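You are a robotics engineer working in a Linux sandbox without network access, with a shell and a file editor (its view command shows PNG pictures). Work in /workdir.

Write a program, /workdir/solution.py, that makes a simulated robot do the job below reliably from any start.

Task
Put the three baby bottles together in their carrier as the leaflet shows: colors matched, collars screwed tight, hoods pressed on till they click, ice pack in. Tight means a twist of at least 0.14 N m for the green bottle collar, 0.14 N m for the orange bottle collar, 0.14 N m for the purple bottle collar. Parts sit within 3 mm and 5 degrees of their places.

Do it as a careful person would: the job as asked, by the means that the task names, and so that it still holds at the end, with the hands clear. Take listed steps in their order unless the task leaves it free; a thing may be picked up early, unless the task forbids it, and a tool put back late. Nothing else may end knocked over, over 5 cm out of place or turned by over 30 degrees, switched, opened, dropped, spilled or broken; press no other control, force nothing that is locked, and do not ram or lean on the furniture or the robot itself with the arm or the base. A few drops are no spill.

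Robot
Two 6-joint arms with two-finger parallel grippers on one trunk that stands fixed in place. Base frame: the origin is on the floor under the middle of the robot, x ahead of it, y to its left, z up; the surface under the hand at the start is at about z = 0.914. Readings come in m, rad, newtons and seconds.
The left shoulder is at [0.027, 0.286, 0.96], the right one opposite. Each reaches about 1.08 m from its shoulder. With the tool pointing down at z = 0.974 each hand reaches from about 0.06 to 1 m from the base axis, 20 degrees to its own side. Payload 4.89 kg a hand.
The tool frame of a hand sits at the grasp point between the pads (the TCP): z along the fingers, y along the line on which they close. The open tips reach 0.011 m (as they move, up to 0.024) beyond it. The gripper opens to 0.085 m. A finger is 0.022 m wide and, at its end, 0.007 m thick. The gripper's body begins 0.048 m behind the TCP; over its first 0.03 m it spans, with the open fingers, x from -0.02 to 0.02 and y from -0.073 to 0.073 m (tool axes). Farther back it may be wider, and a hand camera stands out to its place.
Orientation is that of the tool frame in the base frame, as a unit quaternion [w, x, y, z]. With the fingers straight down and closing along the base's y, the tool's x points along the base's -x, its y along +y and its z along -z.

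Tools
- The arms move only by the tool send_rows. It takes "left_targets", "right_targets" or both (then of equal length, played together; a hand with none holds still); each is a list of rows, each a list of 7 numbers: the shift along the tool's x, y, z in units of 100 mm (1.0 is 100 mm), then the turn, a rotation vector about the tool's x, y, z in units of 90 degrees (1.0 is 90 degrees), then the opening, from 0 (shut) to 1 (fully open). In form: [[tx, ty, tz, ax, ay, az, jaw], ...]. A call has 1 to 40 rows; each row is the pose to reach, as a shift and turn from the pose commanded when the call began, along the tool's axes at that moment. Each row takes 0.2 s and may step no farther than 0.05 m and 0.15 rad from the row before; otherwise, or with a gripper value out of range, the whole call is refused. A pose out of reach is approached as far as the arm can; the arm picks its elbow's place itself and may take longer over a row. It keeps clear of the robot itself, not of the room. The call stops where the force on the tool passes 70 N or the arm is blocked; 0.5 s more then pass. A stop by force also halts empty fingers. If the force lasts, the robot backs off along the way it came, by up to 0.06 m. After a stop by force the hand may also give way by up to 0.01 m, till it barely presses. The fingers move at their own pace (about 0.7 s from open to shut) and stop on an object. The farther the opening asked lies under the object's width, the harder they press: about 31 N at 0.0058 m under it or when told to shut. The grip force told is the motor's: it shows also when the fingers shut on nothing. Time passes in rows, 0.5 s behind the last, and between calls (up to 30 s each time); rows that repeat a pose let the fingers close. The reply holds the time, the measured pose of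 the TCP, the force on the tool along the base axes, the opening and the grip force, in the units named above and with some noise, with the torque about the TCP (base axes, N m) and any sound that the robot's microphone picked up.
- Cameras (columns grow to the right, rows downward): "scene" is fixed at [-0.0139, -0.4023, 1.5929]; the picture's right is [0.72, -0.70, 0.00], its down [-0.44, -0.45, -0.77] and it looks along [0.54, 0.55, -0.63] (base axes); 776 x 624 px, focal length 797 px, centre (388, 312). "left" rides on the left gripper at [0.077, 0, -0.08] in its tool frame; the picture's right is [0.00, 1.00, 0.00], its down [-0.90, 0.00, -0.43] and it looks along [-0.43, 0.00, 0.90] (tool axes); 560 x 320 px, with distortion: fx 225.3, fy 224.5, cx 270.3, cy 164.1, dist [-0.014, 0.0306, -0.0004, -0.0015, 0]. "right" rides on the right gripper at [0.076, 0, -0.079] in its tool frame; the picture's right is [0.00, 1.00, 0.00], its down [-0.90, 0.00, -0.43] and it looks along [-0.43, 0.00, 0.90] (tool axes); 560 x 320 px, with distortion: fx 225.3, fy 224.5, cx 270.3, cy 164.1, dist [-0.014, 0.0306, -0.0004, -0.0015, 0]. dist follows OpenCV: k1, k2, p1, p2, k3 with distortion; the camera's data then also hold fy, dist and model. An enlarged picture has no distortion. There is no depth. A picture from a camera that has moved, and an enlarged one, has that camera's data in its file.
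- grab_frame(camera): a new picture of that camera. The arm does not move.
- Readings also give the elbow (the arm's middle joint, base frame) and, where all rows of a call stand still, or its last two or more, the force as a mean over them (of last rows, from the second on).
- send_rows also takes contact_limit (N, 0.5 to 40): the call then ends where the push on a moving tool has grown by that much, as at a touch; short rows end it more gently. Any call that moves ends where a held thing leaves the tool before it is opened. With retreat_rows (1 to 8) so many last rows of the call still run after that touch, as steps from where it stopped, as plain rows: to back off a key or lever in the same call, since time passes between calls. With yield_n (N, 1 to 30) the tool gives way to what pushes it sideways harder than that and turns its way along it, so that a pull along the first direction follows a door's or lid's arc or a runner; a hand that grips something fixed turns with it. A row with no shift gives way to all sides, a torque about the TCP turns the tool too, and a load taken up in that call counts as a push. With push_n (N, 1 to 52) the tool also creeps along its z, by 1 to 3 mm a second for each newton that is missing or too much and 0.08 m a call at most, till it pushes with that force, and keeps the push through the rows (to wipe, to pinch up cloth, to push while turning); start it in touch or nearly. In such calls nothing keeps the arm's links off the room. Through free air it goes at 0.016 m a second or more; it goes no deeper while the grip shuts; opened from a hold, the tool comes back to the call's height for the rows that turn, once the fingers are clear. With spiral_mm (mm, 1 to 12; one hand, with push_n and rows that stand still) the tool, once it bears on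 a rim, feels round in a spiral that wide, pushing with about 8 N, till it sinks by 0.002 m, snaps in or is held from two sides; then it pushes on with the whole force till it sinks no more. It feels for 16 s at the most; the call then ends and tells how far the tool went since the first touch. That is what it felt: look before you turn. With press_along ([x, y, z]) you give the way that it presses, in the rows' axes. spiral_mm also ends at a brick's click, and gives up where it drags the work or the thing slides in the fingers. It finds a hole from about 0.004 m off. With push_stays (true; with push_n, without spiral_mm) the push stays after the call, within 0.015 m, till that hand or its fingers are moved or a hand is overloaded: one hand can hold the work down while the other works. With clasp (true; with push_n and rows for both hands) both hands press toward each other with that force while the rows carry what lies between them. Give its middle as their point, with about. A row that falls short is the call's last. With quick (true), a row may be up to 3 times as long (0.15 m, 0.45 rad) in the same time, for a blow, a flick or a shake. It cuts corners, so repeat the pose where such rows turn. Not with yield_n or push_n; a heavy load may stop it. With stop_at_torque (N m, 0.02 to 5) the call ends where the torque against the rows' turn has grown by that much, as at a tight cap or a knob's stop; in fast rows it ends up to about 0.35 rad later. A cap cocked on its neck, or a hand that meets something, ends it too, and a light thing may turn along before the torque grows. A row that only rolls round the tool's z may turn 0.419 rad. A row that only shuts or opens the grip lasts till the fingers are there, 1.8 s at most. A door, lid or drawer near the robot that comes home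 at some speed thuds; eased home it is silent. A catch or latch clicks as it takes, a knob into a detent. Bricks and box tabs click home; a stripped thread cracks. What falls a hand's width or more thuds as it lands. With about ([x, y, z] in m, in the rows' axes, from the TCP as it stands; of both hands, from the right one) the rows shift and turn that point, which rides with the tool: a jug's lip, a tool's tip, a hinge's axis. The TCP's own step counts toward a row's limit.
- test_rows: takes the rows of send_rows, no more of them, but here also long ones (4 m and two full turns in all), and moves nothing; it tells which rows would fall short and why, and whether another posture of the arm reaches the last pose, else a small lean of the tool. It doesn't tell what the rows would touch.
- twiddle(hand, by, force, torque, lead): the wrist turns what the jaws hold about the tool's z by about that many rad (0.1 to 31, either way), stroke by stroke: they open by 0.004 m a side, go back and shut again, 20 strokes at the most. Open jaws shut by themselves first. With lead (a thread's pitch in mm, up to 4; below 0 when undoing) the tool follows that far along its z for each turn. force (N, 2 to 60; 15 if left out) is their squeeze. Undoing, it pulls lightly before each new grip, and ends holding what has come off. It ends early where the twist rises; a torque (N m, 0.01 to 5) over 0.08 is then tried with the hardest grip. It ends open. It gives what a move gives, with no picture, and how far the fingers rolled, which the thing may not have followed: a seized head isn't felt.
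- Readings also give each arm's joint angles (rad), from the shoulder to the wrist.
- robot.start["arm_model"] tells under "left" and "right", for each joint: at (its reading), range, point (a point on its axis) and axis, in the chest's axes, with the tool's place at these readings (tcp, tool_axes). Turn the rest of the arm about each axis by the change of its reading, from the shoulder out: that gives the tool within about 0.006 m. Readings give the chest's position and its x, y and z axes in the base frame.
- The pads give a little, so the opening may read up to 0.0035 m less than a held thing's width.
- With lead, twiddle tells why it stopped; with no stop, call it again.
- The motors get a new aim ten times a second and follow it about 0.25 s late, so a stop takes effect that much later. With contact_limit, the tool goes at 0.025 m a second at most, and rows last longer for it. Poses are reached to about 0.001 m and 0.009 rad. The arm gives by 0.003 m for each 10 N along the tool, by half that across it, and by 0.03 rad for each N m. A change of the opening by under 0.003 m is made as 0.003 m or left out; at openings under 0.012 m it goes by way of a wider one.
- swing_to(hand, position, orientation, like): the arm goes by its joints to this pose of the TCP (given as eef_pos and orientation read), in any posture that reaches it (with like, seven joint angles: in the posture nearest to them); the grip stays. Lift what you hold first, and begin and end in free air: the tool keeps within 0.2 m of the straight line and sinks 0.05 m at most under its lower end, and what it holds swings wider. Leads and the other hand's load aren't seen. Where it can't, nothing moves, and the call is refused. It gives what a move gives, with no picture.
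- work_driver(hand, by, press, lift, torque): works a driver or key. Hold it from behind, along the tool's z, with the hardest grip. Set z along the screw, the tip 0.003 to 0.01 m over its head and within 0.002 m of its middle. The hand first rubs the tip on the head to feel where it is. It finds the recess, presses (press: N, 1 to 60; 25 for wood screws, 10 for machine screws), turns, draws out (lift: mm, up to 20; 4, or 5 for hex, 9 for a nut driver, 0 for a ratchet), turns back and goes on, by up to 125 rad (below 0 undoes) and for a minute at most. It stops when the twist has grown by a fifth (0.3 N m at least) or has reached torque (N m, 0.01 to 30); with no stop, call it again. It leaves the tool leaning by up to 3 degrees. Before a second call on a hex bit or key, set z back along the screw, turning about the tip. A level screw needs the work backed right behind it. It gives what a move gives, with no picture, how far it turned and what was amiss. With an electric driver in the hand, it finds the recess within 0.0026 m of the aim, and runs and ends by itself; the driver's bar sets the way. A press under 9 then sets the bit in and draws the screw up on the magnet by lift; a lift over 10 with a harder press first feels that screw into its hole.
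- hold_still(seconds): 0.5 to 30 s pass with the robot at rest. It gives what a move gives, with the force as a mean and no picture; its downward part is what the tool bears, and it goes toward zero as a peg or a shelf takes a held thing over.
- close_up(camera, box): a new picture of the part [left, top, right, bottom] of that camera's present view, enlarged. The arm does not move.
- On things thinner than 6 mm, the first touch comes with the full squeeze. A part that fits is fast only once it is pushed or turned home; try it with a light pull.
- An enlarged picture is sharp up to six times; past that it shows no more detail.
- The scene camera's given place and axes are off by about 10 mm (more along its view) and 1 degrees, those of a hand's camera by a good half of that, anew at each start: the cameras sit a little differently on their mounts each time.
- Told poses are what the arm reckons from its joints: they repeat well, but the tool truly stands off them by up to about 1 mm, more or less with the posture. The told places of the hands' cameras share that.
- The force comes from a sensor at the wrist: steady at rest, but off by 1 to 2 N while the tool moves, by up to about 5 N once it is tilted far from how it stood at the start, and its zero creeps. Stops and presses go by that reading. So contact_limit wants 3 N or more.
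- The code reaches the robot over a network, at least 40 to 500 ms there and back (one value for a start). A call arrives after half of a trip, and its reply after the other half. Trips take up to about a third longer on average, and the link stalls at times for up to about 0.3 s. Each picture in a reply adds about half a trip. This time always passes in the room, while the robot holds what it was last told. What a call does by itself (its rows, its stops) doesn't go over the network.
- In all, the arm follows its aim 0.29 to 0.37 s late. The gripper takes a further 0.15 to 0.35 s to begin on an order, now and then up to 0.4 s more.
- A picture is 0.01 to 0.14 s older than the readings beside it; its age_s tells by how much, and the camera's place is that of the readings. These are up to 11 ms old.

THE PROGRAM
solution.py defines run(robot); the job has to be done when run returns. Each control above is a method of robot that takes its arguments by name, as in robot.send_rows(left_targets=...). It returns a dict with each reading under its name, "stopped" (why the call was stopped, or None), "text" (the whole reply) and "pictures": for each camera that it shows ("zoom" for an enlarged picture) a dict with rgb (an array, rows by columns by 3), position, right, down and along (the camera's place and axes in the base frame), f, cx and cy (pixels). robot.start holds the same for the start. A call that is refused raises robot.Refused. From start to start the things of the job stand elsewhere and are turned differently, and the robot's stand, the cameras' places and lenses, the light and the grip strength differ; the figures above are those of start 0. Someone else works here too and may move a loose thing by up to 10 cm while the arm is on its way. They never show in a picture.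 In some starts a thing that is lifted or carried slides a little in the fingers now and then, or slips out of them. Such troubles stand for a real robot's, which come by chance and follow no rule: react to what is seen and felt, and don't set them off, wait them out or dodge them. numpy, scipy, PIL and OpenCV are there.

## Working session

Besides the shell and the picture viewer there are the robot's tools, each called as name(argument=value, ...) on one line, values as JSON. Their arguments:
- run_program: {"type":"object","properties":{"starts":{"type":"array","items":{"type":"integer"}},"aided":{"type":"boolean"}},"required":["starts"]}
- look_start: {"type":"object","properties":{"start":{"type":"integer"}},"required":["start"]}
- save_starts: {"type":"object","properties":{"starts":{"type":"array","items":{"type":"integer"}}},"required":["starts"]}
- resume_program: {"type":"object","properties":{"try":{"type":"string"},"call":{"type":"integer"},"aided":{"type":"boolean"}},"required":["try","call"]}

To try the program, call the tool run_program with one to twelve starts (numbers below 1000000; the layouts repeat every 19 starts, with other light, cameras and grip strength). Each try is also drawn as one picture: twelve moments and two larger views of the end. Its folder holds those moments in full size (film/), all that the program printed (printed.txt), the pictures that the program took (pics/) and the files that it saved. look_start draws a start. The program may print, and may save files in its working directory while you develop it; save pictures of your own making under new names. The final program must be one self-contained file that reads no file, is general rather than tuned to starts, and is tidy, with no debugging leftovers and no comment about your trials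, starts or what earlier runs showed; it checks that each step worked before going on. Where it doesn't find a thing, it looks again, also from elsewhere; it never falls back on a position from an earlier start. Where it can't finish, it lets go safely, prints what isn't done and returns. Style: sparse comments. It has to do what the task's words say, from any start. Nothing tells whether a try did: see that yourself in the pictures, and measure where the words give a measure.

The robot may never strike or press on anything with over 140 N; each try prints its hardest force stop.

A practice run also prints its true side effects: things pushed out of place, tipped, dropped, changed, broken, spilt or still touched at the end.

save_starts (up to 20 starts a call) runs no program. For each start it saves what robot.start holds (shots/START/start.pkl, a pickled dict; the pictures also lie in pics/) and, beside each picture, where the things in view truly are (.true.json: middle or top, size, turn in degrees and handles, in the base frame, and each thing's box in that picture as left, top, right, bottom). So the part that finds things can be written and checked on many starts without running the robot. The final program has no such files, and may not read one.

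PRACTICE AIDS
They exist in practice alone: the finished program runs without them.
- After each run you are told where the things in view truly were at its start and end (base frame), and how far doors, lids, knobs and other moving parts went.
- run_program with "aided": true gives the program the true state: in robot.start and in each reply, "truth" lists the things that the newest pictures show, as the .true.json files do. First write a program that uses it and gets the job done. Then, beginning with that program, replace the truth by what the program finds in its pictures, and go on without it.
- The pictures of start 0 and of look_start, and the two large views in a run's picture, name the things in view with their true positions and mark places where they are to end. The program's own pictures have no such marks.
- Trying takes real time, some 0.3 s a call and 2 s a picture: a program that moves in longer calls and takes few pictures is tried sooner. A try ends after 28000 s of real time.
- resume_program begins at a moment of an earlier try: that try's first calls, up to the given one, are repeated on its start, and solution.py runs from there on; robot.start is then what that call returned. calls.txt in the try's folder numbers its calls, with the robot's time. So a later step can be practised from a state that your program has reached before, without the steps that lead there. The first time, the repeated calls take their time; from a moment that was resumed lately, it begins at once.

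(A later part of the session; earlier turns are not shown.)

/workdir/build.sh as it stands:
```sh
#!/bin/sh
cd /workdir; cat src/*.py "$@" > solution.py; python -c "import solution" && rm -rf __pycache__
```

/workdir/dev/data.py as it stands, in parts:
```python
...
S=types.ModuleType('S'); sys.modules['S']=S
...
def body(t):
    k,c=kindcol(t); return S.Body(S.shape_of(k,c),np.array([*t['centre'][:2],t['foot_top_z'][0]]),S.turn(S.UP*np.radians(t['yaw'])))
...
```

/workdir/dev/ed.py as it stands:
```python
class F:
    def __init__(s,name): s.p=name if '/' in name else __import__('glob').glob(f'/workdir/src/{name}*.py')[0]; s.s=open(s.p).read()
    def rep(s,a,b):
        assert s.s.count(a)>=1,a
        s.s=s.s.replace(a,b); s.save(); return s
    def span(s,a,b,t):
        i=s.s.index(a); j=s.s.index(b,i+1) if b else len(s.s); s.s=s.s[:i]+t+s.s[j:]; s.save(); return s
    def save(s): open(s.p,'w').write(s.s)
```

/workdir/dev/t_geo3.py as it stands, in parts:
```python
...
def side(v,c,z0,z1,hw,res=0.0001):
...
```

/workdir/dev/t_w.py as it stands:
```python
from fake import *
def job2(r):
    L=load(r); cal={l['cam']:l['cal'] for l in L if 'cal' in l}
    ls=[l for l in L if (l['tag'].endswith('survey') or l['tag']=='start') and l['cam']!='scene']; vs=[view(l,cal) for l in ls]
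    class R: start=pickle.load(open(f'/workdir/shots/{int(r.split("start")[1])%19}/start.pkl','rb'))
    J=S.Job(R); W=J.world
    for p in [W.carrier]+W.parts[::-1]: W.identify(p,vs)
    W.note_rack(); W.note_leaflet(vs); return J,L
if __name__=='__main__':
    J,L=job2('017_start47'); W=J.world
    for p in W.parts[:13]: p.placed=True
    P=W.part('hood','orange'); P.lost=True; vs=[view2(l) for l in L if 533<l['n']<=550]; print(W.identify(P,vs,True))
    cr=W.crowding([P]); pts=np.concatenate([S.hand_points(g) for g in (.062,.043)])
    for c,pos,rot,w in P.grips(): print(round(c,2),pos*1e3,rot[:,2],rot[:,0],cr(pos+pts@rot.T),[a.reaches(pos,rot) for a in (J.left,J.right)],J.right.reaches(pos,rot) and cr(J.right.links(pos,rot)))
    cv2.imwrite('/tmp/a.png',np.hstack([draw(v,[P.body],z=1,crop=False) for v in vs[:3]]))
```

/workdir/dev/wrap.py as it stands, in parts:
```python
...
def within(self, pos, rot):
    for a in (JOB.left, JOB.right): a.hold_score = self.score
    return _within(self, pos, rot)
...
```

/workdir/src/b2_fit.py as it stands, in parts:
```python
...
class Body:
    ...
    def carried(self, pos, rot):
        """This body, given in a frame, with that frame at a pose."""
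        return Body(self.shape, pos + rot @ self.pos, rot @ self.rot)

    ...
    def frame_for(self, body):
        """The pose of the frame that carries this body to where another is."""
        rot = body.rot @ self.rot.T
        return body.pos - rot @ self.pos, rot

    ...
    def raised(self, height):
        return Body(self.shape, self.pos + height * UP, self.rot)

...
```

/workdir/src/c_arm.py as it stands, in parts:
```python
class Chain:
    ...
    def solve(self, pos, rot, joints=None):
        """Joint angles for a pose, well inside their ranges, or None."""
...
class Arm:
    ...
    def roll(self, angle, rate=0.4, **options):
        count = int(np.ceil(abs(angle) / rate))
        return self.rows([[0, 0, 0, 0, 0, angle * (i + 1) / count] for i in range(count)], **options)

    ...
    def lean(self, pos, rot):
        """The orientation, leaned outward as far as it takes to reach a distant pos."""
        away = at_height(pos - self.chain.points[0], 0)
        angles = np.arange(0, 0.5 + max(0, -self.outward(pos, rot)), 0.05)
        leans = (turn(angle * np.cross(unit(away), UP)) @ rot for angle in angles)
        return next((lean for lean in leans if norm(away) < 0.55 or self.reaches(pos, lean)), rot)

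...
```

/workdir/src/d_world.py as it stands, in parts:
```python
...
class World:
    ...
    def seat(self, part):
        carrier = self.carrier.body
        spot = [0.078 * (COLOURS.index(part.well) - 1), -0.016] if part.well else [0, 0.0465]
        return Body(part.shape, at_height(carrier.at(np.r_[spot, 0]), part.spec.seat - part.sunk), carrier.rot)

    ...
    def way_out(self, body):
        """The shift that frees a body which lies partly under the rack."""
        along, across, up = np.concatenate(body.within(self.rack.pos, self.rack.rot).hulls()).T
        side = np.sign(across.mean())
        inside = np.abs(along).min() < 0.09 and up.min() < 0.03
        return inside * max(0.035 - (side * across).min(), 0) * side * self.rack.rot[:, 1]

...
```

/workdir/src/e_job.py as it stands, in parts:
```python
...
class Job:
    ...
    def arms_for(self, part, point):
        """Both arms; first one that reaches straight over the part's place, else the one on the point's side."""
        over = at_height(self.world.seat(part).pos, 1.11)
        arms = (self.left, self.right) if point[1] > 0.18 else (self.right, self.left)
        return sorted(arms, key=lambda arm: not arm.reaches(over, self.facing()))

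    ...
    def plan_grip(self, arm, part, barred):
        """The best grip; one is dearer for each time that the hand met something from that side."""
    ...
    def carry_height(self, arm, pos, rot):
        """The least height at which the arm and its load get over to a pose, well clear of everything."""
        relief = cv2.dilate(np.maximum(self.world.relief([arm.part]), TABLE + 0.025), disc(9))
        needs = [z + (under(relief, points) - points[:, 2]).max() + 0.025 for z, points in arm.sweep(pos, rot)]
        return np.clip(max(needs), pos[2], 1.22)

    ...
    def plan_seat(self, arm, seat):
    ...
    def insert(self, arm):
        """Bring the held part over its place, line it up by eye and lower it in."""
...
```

```bash
cd /workdir && cat src/b1_view.py src/b2_fit.py src/b3_search.py
```

```text
# Hue angle, its tolerance and the range of saturation over which a colour takes hold.
HUES = {
    "green": (-140, 28, 0.12, 0.40),
    "orange": (-42, 26, 0.38, 0.62),
    "purple": (59, 36, 0.12, 0.40),
    "teal": (176, 24, 0.12, 0.36),
    "blue": (126, 42, 0.10, 0.28),
}
WORKTOP_CHROMA = np.array([0.14, -0.19])
WORK_AREA = np.array([[0.28, -0.72], [0.9, 0.63]])


def ramp(values, low, high):
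    return np.clip((values - low) / (high - low), 0, 1)


def sample(image, pixels):
    """Interpolated values of an image at an array of (column, row) pairs."""
    flat = pixels.reshape(-1, 2).astype(np.float32)
    padded = np.resize(flat, (len(flat) // 1024 + 1, 1024, 2))
    values = cv2.remap(image, padded, None, cv2.INTER_LINEAR)
    return values.reshape(-1, *image.shape[2:])[:len(flat)].reshape(pixels.shape[:-1] + image.shape[2:])


def grid(low, high, step, z):
    x, y = np.meshgrid(np.arange(low[0], high[0], step), np.arange(low[1], high[1], step))
    return np.stack([x, y, np.full_like(x, z)], -1)


def fingertip(gap):
    """How far the fingers reach beyond the TCP."""
    return np.sqrt(0.0575 ** 2 - (gap / 2 - 0.0057) ** 2) - 0.033


def finger_hulls(gap):
    """Convex pieces of the fingers, their links and the palm, in the tool frame."""
    tip, half = fingertip(gap), gap / 2
    pad = [(half, tip), (half + 0.0075, tip), (half, tip - 0.038), (half + 0.015, tip - 0.038)]
    outer = pad[2:] + [(half + 0.032, tip - 0.048), (0.068, -0.064), (0.068, -0.08), (0.03, -0.08)]
    inner = [(half + 0.002, tip - 0.044), (half + 0.014, tip - 0.044), (0.02, -0.075), (0.005, -0.07)]
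    palm = [(0, -0.049), (0.03, -0.049), (0, -0.06), (0.03, -0.06)]
    return [np.array([(x, side * y, z) for y, z in hull for x in (width, -width)])
            for hull, width in ((pad, 0.0115), (outer, 0.014), (inner, 0.02), (palm, 0.029)) for side in (1, -1)]


class View:
    """An undistorted picture of a hand camera with its colour maps."""

    def __init__(self, picture, tool_pos, tool_rot, gap):
        self.focal = np.array([picture["f"], picture.get("fy", picture["f"])])
        self.centre = np.array([picture["cx"], picture["cy"]]) - 0.5
        lens = np.array([[self.focal[0], 0, self.centre[0]], [0, self.focal[1], self.centre[1]], [0, 0, 1]])
        self.size = np.array(picture["rgb"].shape[1::-1])
        maps = cv2.initUndistortRectifyMap(lens, np.array(picture.get("dist", [0.0] * 5)), None, lens,
                                           tuple(int(n) for n in self.size), cv2.CV_32FC1)
        self.rgb = cv2.remap(picture["rgb"], *maps, cv2.INTER_CUBIC, borderMode=cv2.BORDER_REPLICATE)
        self.covered = np.all([(m > 1) & (m < n - 2) for m, n in zip(maps, self.size)], 0)
        self.told_origin = np.array(picture["position"], float)
        left, _, right = np.linalg.svd(np.array([picture["right"], picture["down"], picture["along"]], float))
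        self.told_axes = left @ right
        self.fingers = [tool_pos + hull @ tool_rot.T for hull in finger_hulls(gap)]
        self.covers = []
        self.adjust(np.zeros(6), np.zeros(3))

    def adjust(self, mount, balance):
        self.origin = self.told_origin + mount[:3] @ self.told_axes
        self.axes = turn(mount[3:]) @ self.told_axes
        self.balance = balance
        self.maps = {}
        return self

    def local(self, points):
        return (points - self.origin) @ self.axes.T

    def project(self, points):
        local = self.local(points)
        return local[..., :2] / np.maximum(local[..., 2:], 0.005) * self.focal + self.centre

    def ray(self, pixels):
        flat = (pixels - self.centre) / self.focal
        return np.concatenate([flat, np.ones_like(flat[..., :1])], -1) @ self.axes

    def hit(self, pixels, z):
        ray = self.ray(pixels)
        return self.origin + ray * (z - self.origin[2]) / np.minimum(ray[..., 2:], -1e-3)

    def map(self, name):
        """How much each pixel is of a colour, or "open": not hidden by the fingers."""
        if name not in self.maps:
            self.maps[name] = self.make_map(name).astype(np.float32)
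        return self.maps[name]

    def make_map(self, name):
        if name == "open":
            mask = np.pad(self.covered[2:-2, 2:-2], 2).astype(np.uint8)
            for hull in self.fingers:
                cv2.fillConvexPoly(mask, cv2.convexHull(self.project(hull).astype(np.int32)), 0)
            return cv2.erode(mask, np.ones((3, 3)))
        if name == "smooth":
            return cv2.GaussianBlur(self.rgb.astype(np.float32), (0, 0), 0.7)
        if name == "log":
            return np.log(self.map("smooth") + 8) - self.balance
        red, green, blue = cv2.split(self.map("log"))
        warm, cold = red - green + WORKTOP_CHROMA[0], blue - green + WORKTOP_CHROMA[1]
        strength = np.hypot(warm, cold)
        if name == "pale":
            return ramp(warm - cold, 0.27, 0.1) * ramp(strength, 0.3, 0.15) * ramp(green, -1.5, -1.2)
        if name == "worktop":
            return (warm - cold > 0.2) * (warm > 0.04) * (warm < 0.32) * (cold < -0.05) * (green > -1.0)
        hue, width, low, high = HUES[name]
        off = np.abs(wrap(np.degrees(np.arctan2(cold, warm)) - hue, 360))
        return ramp(strength, low, high) * ramp(off, width, 0.6 * width)

    def sees(self, points):
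        return (self.local(points)[..., 2] > 0.02) & (sample(self.map("open"), self.project(points)) > 0.99)


def texture_matches(views, middle, z, reach):
    """Pairs of pixels that show the same speck of the worktop in two views."""
    plane = grid(middle[:2] - 0.25, middle[:2] + 0.25, 0.001, z)
    half, size = 16, len(plane)
    images, usable = [], []
    for view in views:
        flat = sample(view.map("smooth").mean(2), view.project(plane))
        images.append(cv2.GaussianBlur(flat, (0, 0), 1.0) - cv2.GaussianBlur(flat, (0, 0), 5))
        usable.append(cv2.erode(view.sees(plane).astype(np.uint8), np.ones((2 * half + 5,) * 2)) > 0)
    span = half + reach
    matches = []
    for i, j in combinations(range(len(views)), 2):
        for row, col in product(range(span, size - span, 26), repeat=2):
            if not (usable[i][row, col] and usable[j][row, col]):
                continue
            patch = images[i][row - half:row + half + 1, col - half:col + half + 1]
            area = images[j][row - span:row + span + 1, col - span:col + span + 1]
            score = cv2.matchTemplate(area, patch, cv2.TM_CCOEFF_NORMED)
            _, best, _, (a, b) = cv2.minMaxLoc(score)
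            if best > 0.7 and 0 < min(a, b) and max(a, b) < 2 * reach:
                peak = np.array([a + peak_offset(*score[b, a - 1:a + 2]), b + peak_offset(*score[b - 1:b + 2, a])])
                point, shift = plane[row, col], at_height(0.001 * (peak - reach), 0)
                matches.append((i, j, *views[i].project(point), *views[j].project(point + shift)))
    return np.array(matches).reshape(-1, 6)


def peak_offset(before, peak, after):
    return (after - before) / np.maximum(2 * (2 * peak - before - after), 1e-9)


def calibrate(views, middle):
    """The camera's true seat on its mount and its colour cast, from views of the worktop."""
    def gaps(unknowns, matches):
        ends = np.zeros((2, len(matches), 3))
        for (number, view), end in product(enumerate(views), (0, 1)):
            rows = matches[:, end] == number
            view.adjust(unknowns[:6], np.zeros(3))
            ends[end, rows] = view.hit(matches[rows, 2 + 2 * end:4 + 2 * end], TABLE + unknowns[6])
        return np.r_[(ends[0] - ends[1])[:, :2].ravel(), 0.5 * unknowns[6]]

    unknowns = np.zeros(7)
    bounds = np.array([0.025] * 3 + [0.06] * 3 + [0.005])
    for reach, scale in ((22, 0.001), (5, 0.0004)):
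        matches = texture_matches(views, middle, TABLE + unknowns[6], reach)
        if len(matches) < 40:
            raise Trouble("too little of the worktop was seen to calibrate the camera")
        unknowns = least_squares(gaps, unknowns, args=(matches,), loss="cauchy", f_scale=scale,
                                 x_scale=0.01, bounds=(-bounds, bounds)).x
        gaps(unknowns, matches)
    plane = grid((0.33, -0.3), (0.7, 0.55), 0.01, TABLE)
    shades = np.concatenate([sample(view.map("log"), view.project(plane[view.sees(plane)])) for view in views])
    return unknowns[:6], np.median(shades - shades[:, 1:2], 0) + np.median(shades[:, 1])


def circle(radius, height):
    angles = np.linspace(0, 2 * np.pi, 28, endpoint=False)
    return np.array([(radius * np.cos(angle), radius * np.sin(angle), height) for angle in angles])


def lathe(colour, *profile):
    """A convex round piece from (radius, height) pairs in mm."""
    return colour, np.concatenate([circle(*pair) for pair in profile]) / 1000


def block(colour, x, y, z):
    return colour, np.array(list(product(x, y, z))) / 1000


def shape_of(kind, colour):
    if kind == "bottle":
        return [lathe("pale", (26, 0), (26, 64.2)), lathe(colour, (26.1, 64.2), (26.1, 80.3)),
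                lathe("pale", (26, 80.3), (26, 83), (18, 97)), lathe("pale", (18, 97), (18, 110.5))]
    if kind == "vent":
        return [lathe(colour, (3.7, 0), (3.7, 64)), lathe(colour, (3.7, 64), (15, 86)),
                lathe(colour, (17.5, 86), (17.5, 88.3)), lathe(colour, (7.6, 88.3), (7, 99.3))]
    if kind == "nipple":
        return [lathe(colour, (17.5, 0), (17.5, 3)), lathe(colour, (12.8, 3), (12.8, 15), (9.5, 22.6), (5.3, 28.5)),
                lathe(colour, (5.3, 28.5), (5.3, 38), (3.3, 40.6))]
    if kind == "collar":
        return [lathe(colour, (22.5, 0), (22.5, 15.5)), lathe(colour, (19.7, 15.5), (19.7, 20.5))]
    if kind == "hood":
        return [lathe(colour, (22.4, 0), (22, 24.4), (15.1, 41.7), (11.8, 46.3))]
    if kind == "ice pack":
        return [block(colour, (-53, 53), (-9.6, 9.6), (0, 75))]
    labels = [block(name, (x - 20, x + 20), (-56.2, -47), [36.5]) for name, x in zip(COLOURS, (-78, 0, 78))]
    wells, pocket = block("pale", (-122, 122), (-60, 18), (0, 36.4)), block("pale", (-60.5, 60.5), (18, 62), (0, 36.3))
    return labels + [wells, pocket]


class Polygon:
    """The outline of a convex piece in a view."""

    def __init__(self, view, points):
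        pixels = view.project(points)
        order = cv2.convexHull(pixels.astype(np.float32), returnPoints=False)[:, 0]
        order = np.r_[order, order[0]]
        self.points, self.pixels = points[order], pixels[order]
        sides = np.diff(self.pixels, axis=0)
        self.along = np.r_[0, np.cumsum(norm(sides))]
        self.normals = unit(sides[:, ::-1] * [1, -1])
        self.offsets = np.sum(self.normals * self.pixels[:-1], 1)

    def distance(self, pixels):
        return (pixels @ self.normals.T - self.offsets).max(-1)

    def samples(self):
        count = int(np.clip(self.along[-1] / 3, 8, 120))
        along = (np.arange(count) + 0.5) / count * self.along[-1]
        points = np.stack([np.interp(along, self.along, column) for column in self.points.T], 1)
        return points, self.normals[np.searchsorted(self.along, along) - 1]


@dataclass
class Body:
    """A shape of convex coloured pieces at a pose."""
    shape: list
    pos: np.ndarray
    rot: np.ndarray
    score: float = 0.0

    def at(self, point):
        return self.pos + point @ self.rot.T

    @property
    def middle(self):
        return self.at(UP * max(points[:, 2].max() for _, points in self.shape) / 2)

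    @property
    def tilt(self):
        return np.arccos(np.clip(self.rot[2, 2], -1, 1))

    def carried(self, pos, rot):
        """This body, given in a frame, with that frame at a pose."""
        return Body(self.shape, pos + rot @ self.pos, rot @ self.rot)

    def within(self, pos, rot):
        return Body(self.shape, (self.pos - pos) @ rot, rot.T @ self.rot)

    def frame_for(self, body):
        """The pose of the frame that carries this body to where another is."""
        rot = body.rot @ self.rot.T
        return body.pos - rot @ self.pos, rot

    def hulls(self):
        return [self.at(points) for _, points in self.shape]

    def moved(self, twist, pivot):
        spin = turn(twist[3:])
        return Body(self.shape, pivot + spin @ (self.pos - pivot) + twist[:3], spin @ self.rot)

    def raised(self, height):
        return Body(self.shape, self.pos + height * UP, self.rot)

    def flipped(self):
        twin = self.moved(np.r_[0, 0, 0, np.pi * self.rot[:, 0]], self.middle)
        twin.score = self.score
        return twin

    def polygons(self, view):
        """Colours and outlines of the pieces from back to front."""
        eye = (view.origin - self.pos) @ self.rot[:, 2]
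        pieces = sorted(self.shape, key=lambda piece: -abs(piece[1][:, 2].mean() - eye))
        return [(colour, Polygon(view, self.at(points))) for colour, points in pieces]

    def edges(self, view, covers=()):
        """For each colour, points on its visible border and their outward normals."""
        local = view.local(np.concatenate(self.hulls()))
        if local[:, 2].min() < 0.02:
            return {}
        polygons = self.polygons(view)
        colours = np.array([""] + [colour for colour, _ in polygons])
        found = [polygon.samples() for _, polygon in polygons]
        owner = np.repeat(np.arange(len(found)), [len(points) for points, _ in found])
        points, normals = (np.concatenate(column) for column in zip(*found))
        pixels = view.project(points)
        keep = view.sees(points)
        beyond = np.zeros(len(points), int)
        for number, (_, polygon) in enumerate(polygons):
            keep &= (owner >= number) | (polygon.distance(pixels) > 0.7)
            beyond[(owner != number) & (polygon.distance(pixels + 1.5 * normals) < 0)] = number + 1
        for cover in [*covers, *view.covers]:
            keep &= Polygon(view, cover).distance(pixels) > 2
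        inner, outer = colours[owner + 1], colours[beyond]
        flip = (inner == "pale") & (outer != "")
        keep &= inner != outer
        normals[flip] *= -1
        named, points, normals = np.where(flip, outer, inner)[keep], points[keep], normals[keep]
        return {colour: (points[named == colour], normals[named == colour]) for colour in np.unique(named)}


def find_edges(view, colour, pixels, normals, reach):
    """Along each normal: how far away the colour's border lies, and how distinct it is."""
    steps = np.arange(-reach - 3, reach + 3.1, 0.5)
    lines = pixels[:, None] + normals[:, None] * steps[:, None]
    member = cv2.blur(sample(view.map(colour), lines), (3, 1))
    shade = sample(view.map("smooth"), lines)
    contrast = np.maximum(member[:, 2:-10] - member[:, 10:-2], 0) * sample(view.map("open"), lines[:, 6:-6])
    slope = norm(shade[:, 7:-5] - shade[:, 5:-7])
    best = np.argmax((contrast * np.sqrt(slope) * (1 - 0.4 * (steps[6:-6] / reach) ** 2))[:, 1:-1], 1) + 1
    rows = np.arange(len(pixels))
    fine = np.clip(peak_offset(*(slope[rows, best + i] for i in (-1, 0, 1))), -1, 1)
    return steps[6 + best] + 0.5 * fine, contrast[rows, best]


def fit(body, views, freedom, pivot=None, reaches=(10, 6, 4, 2.5, 2), covers=()):
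    """Move a body, along the twists given as rows of freedom, till its borders lie on those seen."""
    pivot = body.pos if pivot is None else pivot
    total = np.zeros(len(freedom))
    moved = body
    for reach in reaches:
        parts = []
        for view in views:
            for colour, (points, normals) in moved.edges(view, covers).items():
                offsets, contrast = find_edges(view, colour, view.project(points), normals, reach)
                local, scaled = view.local(points), normals * view.focal
                pull = np.c_[scaled, -np.sum(scaled * local[:, :2], 1) / local[:, 2]] / local[:, 2:] @ view.axes
                slopes = np.c_[pull, np.cross(points - pivot, pull)] @ freedom.T
                parts.append((slopes, offsets, contrast ** 2 * (0.4 if colour == "pale" else 1)))
        if not parts:
            break
        slopes, offsets, trust = (np.concatenate(column) for column in zip(*parts))
        step = np.zeros(len(freedom))
        for _ in range(4):
            weighted = slopes.T * trust / (1 + ((offsets - slopes @ step) / (0.3 * reach)) ** 2)
            step = np.linalg.solve(weighted @ slopes + np.eye(len(step)), weighted @ offsets - total)
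        total += step
        moved = body.moved(total @ freedom, pivot)
    moved.score = rate(moved, views, covers)
    return moved


def support(body, view, covers=(), slack=1.5):
    """For each colour, rows of a pixel on a body's border and how well the view confirms it."""
    for colour, (points, normals) in body.edges(view, covers).items():
        pixels = view.project(points)
        offsets, contrast = find_edges(view, colour, pixels, normals, 2 * slack)
        yield colour, np.c_[pixels, ramp(contrast, 0.15, 0.5) * np.exp(-(offsets / slack) ** 2)]


def rate(body, views, covers=(), slack=1.5):
    """The share of a body's visible borders that the views confirm; each colour counts alike."""
    shares = {}
    for view in views:
        for colour, rows in support(body, view, covers, slack):
            shares.setdefault(colour, []).extend(rows[:, 2])
    shares = [sum(share) / (len(share) + 5) for share in shares.values() if len(share) >= 8]
    return float(np.mean(shares)) if shares else 0.0


def advantage(body, rival, view):
    """How much better a view confirms a body than its rival, where their borders differ."""
    ours, theirs = (np.vstack([np.zeros((0, 3))] + [rows for _, rows in support(one, view)]) for one in (body, rival))
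    apart = norm(ours[:, None, :2] - theirs[:, :2]) > 2.7
    ours, theirs = ours[apart.all(1), 2], theirs[apart.all(0), 2]
    return ours.sum() / (len(ours) + 3) - theirs.sum() / (len(theirs) + 3)


def loose(shift, tilt, spin=0.0):
    return np.diag([shift] * 3 + [tilt] * 2 + [spin])


def sliding(shift, spin=0.0):
    """The freedom of a thing on the worktop."""
    return np.diag([shift, shift, 0, 0, 0, spin])[[0, 1, 5]]


def blobs(view, colour):
    """Middle and diagonal, in pixels, of each patch of a colour."""
    mask = (view.map(colour) * view.map("open") > 0.5).astype(np.uint8)
    stats = cv2.connectedComponentsWithStats(mask)[2][1:]
    return [(np.array([x + (w - 1) / 2, y + (h - 1) / 2]), np.hypot(w, h)) for x, y, w, h, area in stats if area >= 12]


def guesses(rests, colour, views):
    """Bodies, in each way of resting, that would explain a patch of colour in some view."""
    for view in views:
        for (middle, size), rest in product(blobs(view, colour), rests):
            core = np.mean([rest.at(points.mean(0)) for name, points in rest.shape if name == colour], 0)
            aim = view.hit(middle, core[2])
            if np.any(aim[:2] < WORK_AREA[0]) or np.any(aim[:2] > WORK_AREA[1]):
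                continue
            body = Body(rest.shape, rest.pos + aim - core, rest.rot)
            border = body.edges(view).get(colour)
            if border is None:
                continue
            pixels = view.project(border[0])
            if 0.6 < size / max(norm(np.ptp(pixels, axis=0)), 1) < 1.35:
                body.pos = body.pos + aim - view.hit((pixels.min(0) + pixels.max(0)) / 2, core[2])
                body.score = rate(body, [view], slack=3)
                yield body


def worktop_share(body, views):
    """How much bare worktop shows where a body's coloured pieces would hide it."""
    shares = []
    for view in views:
        for colour, (points, normals) in body.edges(view).items():
            if colour != "pale" or len({name for name, _ in body.shape}) == 1:
                shares.append(sample(view.map("worktop"), view.project(points) - 1.5 * normals))
    return np.concatenate(shares).mean() if shares else 1.0


def contrast(view, first, second):
    """How much a view differs between pairs of points."""
    first, second = (sample(view.map("log"), view.project(points)) for points in (first, second))
    return np.abs(first - second).mean()


def lettering(pack, view):
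    """How plainly the ice pack's name shows near its top."""
    face = np.sign((view.origin - pack.middle) @ pack.rot[:, 1])
    points = grid((-0.03, 0.048), (0.03, 0.06), 0.002, 0.0096 * face)[..., [0, 2, 1]]
    return contrast(view, pack.at(points), pack.at(points + [0.003, 0, 0]))


def hole(collar, view):
    """How plainly the rim of a collar's hole shows."""
    return contrast(view, *(collar.at(circle(radius, 0.0205)) for radius in (0.0108, 0.0132)))


def right_way_up(body, views, mark, handicap):
    """A body or its flipped twin, whichever shows a mark near its top more plainly."""
    views = [view for view in views if view.sees(np.concatenate(body.hulls())).mean() > 0.8]
    upper, lower = sorted((body, body.flipped()), key=lambda twin: twin.tilt)
    lead = sum(mark(upper, view) - mark(lower, view) - handicap for view in views)
    return lower if lead < 0 else upper


def examine(guess, views, freedom):
    """A guess fitted to the views that show it, of which it takes two; glare may spoil some of them."""
    witnesses = [view for view in views if np.mean(view.sees(np.concatenate(guess.hulls()))) > 0.5]
    if len(witnesses) < 2:
        return Body(guess.shape, guess.pos, guess.rot)
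    body = fit(guess, witnesses, freedom, guess.middle, reaches=(7, 4, 2.5))
    witnesses.sort(key=lambda view: worktop_share(body, [view]) - rate(body, [view]))
    best = witnesses[:max(2, round(0.65 * len(witnesses)))]
    body.score = rate(body, best) - worktop_share(body, best)
    return body


def search(rests, colour, views, freedom, tries):
    """The most promising guesses, fitted to the views."""
    tried = []
    for guess in sorted(guesses(rests, colour, views), key=lambda body: -body.score):
        if guess.score < 0.2 or len(tried) == tries:
            break
        if not any(norm(guess.pos - other.pos) < 0.008 and np.allclose(guess.rot, other.rot) for other in tried):
            tried.append(guess)
    return [examine(guess, views, freedom(guess)) for guess in tried]


def resting(shape, rotations, floor=TABLE):
    """A shape standing on a floor in each of the rotations."""
    bodies = [Body(shape, np.zeros(3), rot) for rot in rotations]
    for body in bodies:
        body.pos = (floor - np.concatenate(body.hulls())[:, 2].min()) * UP
    return bodies


def headings(count, span=2 * np.pi):
    return [turn(UP * span * i / count) for i in range(count)]
```

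```bash
cd /workdir && python - <<'E'
import sys; sys.path.insert(0,'dev')
from ed import F
F('d_').rep('''        along, across, up = np.concatenate(body.within''','''        if not self.rack.shape:
            return np.zeros(3)
        along, across, up = np.concatenate(body.within''')
E
./build.sh dev/wrap.py && awk 'length>120{print FILENAME": "FNR}' src/*.py; python -m pyflakes --version 2>/dev/null; cat dev/data.py | head -40; ls runs | tail -14
cat > dev/t_c.py <<'E'
from t_w import *
def pose(J,arm,pos,rot,gap):
    J.rig.now=dict(J.rig.now); q=arm.chain.solve(pos,arm.lean(pos,rot))
    J.rig.now.update({arm.side+'_eef_pos':pos,arm.side+'_orientation':np.roll(S.Rotation.from_matrix(rot).as_quat(),1),arm.side+'_finger_gap':gap,arm.side+'_joint angles':np.insert(q,2,0)})
for r in sys.argv[1:]:
    J,L=job2(r); W=J.world; out=[]; tt=0
    for p in W.parts:
        arm,g=next(((a,g) for a in J.arms_for(p,p.body.pos) if (g:=J.plan_grip(a,p,[]))),(None,None))
        if g is None: out.append(f'{p}:NONE'); continue
        pos,rot,o,w=g; pose(J,arm,pos,rot,w); arm.opening=w-.006; arm.part=p; arm.held=p.body.within(pos,rot); p.lost=True; seat=W.seat(p)
        way=J.plan_seat(arm,seat); goal=way.carried(seat.pos,seat.rot).raised(p.spec.entry-p.spec.seat+.025)
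        p2,r2=arm.held.frame_for(goal); t0=time.time(); h=J.carry_height(arm,p2,r2); tt=max(tt,time.time()-t0); p.placed=True
        out.append(f"{p.kind[0]}{arm.side[0]} {pos[2]:.3f}>{h:.3f}>{p2[2]:.3f}"); arm.held=None
    print(r,round(tt,2),*out,sep=' | ')
E
cd dev && python t_c.py $(ls ../runs | grep ^024 | head -4)
```

```text
import pickle,glob,numpy as np,sys,re
sys.path.insert(0,'/workdir/dev'); sys.path.insert(0,'/workdir')
from mont import mont
np.set_printoptions(precision=2,suppress=True,linewidth=200)
RUNS=['013_start3']+[f'014_start{s}' for s in (0,1,2,4,5,6,7,9,12,14,15,18)]
def load(r): return pickle.load(open(f'/workdir/runs/{r}/log.pkl','rb'))
def bgr(l): return l['pic']['rgb'][...,::-1].copy()
import types,os,time
S=types.ModuleType('S'); sys.modules['S']=S
exec(compile(''.join(open(f).read() for f in sorted(glob.glob('/workdir/src/[a-e]*.py'))),'src','exec'),S.__dict__)
def tool(l):
    h=l['cam']; n=l['now']; return np.array(n[h+'_eef_pos']),S.Rotation.from_quat(np.roll(n[h+'_orientation'],-1)).as_matrix(),n[h+'_finger_gap']
def view(l,cal=None):
    v=S.View(l['pic'],*tool(l))
    return v.adjust(*cal[l['cam']]) if cal else v
def cal(r,L=None):
    f=f'/workdir/dev/cache/{r}.cal'
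    if not os.path.exists(f):
        os.makedirs('/workdir/dev/cache',exist_ok=True); L=L or load(r); c={}
        for h,m in (('left',(.52,.3,0)),('right',(.5,-.06,0))):
            c[h]=S.calibrate([view(l) for l in L if l['tag'] in('survey','start') and l['cam']==h][:6],np.array(m))
        pickle.dump(c,open(f,'wb'))
    return pickle.load(open(f,'rb'))
PAL=dict(green=(0,255,0),orange=(0,128,255),purple=(255,0,200),teal=(255,255,0),blue=(255,0,0),pale=(200,200,200))
def classes(v):
    im=sum(v.map(k)[...,None]*np.array(c) for k,c in PAL.items())+v.map('worktop')[...,None]*np.array([20,40,60])
    return np.clip(im*(.4+.6*v.map('open')[...,None])+(1-v.map('open')[...,None])*np.array([0,0,70]),0,255).astype(np.uint8)
KINDS={'travel bottle':'bottle','vent':'vent','nipple':'nipple','collar':'collar','hood':'hood','ice':'ice pack','carrier':'carrier'}
def kindcol(t):
    k=[v for n,v in KINDS.items() if n in t['name']][0]
    return k,{'vent':'teal','nipple':'pale','ice pack':'blue','carrier':'pale'}.get(k,t['name'].split()[0])
def body(t):
    k,c=kindcol(t); return S.Body(S.shape_of(k,c),np.array([*t['centre'][:2],t['foot_top_z'][0]]),S.turn(S.UP*np.radians(t['yaw'])))
def draw(v,bodies,z=3,pad=25,covers=(),crop=True):
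    im=cv2.resize(v.rgb[...,::-1],None,fx=z,fy=z,interpolation=cv2.INTER_CUBIC); P=[]
    for b,col in zip(bodies,[(0,255,255),(255,0,0),(0,0,255)]*9):
        for c,(p,n) in b.edges(v,covers).items():
            for q in v.project(p): cv2.circle(im,tuple(((q+.5)*z-.5).round().astype(int).tolist()),1,col,-1); P.append(q)
    if not P or not crop: return im
    lo=np.maximum((np.min(P,0)-pad)*z,0).astype(int); hi=((np.max(P,0)+pad)*z).astype(int)
023_start88
023_start89
024_start12
024_start47
024_start5
024_start74
024_start82
024_start89
024_start90
024_start91
024_start92
024_start93
024_start94
024_start95
024_start12 | 0.05 | bl 0.990>1.051>1.051 | bl 0.990>1.051>1.051 | bl 0.990>1.051>1.051 | vl 1.041>1.168>1.168 | vl 1.041>1.182>1.168 | vl 1.041>1.182>1.168 | nl 0.942>1.097>1.097 | nr 0.942>1.097>1.097 | nr 0.942>1.097>1.097 | cl 0.937>1.121>1.121 | cr 0.937>1.121>1.121 | cr 0.937>1.121>1.121 | hl 0.939>1.123>1.123 | hr 0.939>1.123>1.123 | hr 0.939>1.123>1.123 | il 0.993>1.187>1.139
024_start47 | 0.06 | bl 0.990>1.051>1.051 | bl 0.990>1.056>1.051 | bl 0.990>1.051>1.051 | vl 1.041>1.168>1.168 | vl 1.041>1.182>1.168 | vl 1.041>1.182>1.168 | nl 0.942>1.097>1.097 | nr 0.942>1.097>1.097 | nr 0.942>1.097>1.097 | cl 0.937>1.121>1.121 | cr 0.937>1.121>1.121 | cr 0.937>1.121>1.121 | hl 0.939>1.123>1.123 | hr 0.939>1.123>1.123 | hr 0.939>1.123>1.123 | il 0.993>1.187>1.139
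024_start5 | 0.06 | bl 0.990>1.051>1.051 | bl 0.990>1.051>1.051 | bl 0.990>1.051>1.051 | vl 1.041>1.168>1.168 | vl 1.041>1.171>1.168 | vl 1.041>1.182>1.168 | nr 0.942>1.097>1.097 | nr 0.942>1.097>1.097 | nr 0.942>1.097>1.097 | cr 0.937>1.121>1.121 | cr 0.937>1.121>1.121 | cr 0.937>1.121>1.121 | hr 0.939>1.123>1.123 | hr 0.939>1.123>1.123 | hr 0.939>1.123>1.123 | il 0.993>1.187>1.139
024_start74 | 0.06 | bl 0.990>1.051>1.051 | bl 0.990>1.051>1.051 | bl 0.990>1.051>1.051 | vl 1.041>1.168>1.168 | vl 1.041>1.171>1.168 | vl 1.041>1.182>1.168 | nr 0.942>1.097>1.097 | nr 0.942>1.097>1.097 | nr 0.942>1.097>1.097 | cr 0.937>1.121>1.121 | cr 0.937>1.121>1.121 | cr 0.937>1.121>1.121 | hr 0.939>1.123>1.123 | hr 0.939>1.123>1.123 | hr 0.939>1.123>1.123 | il 0.993>1.187>1.139
```

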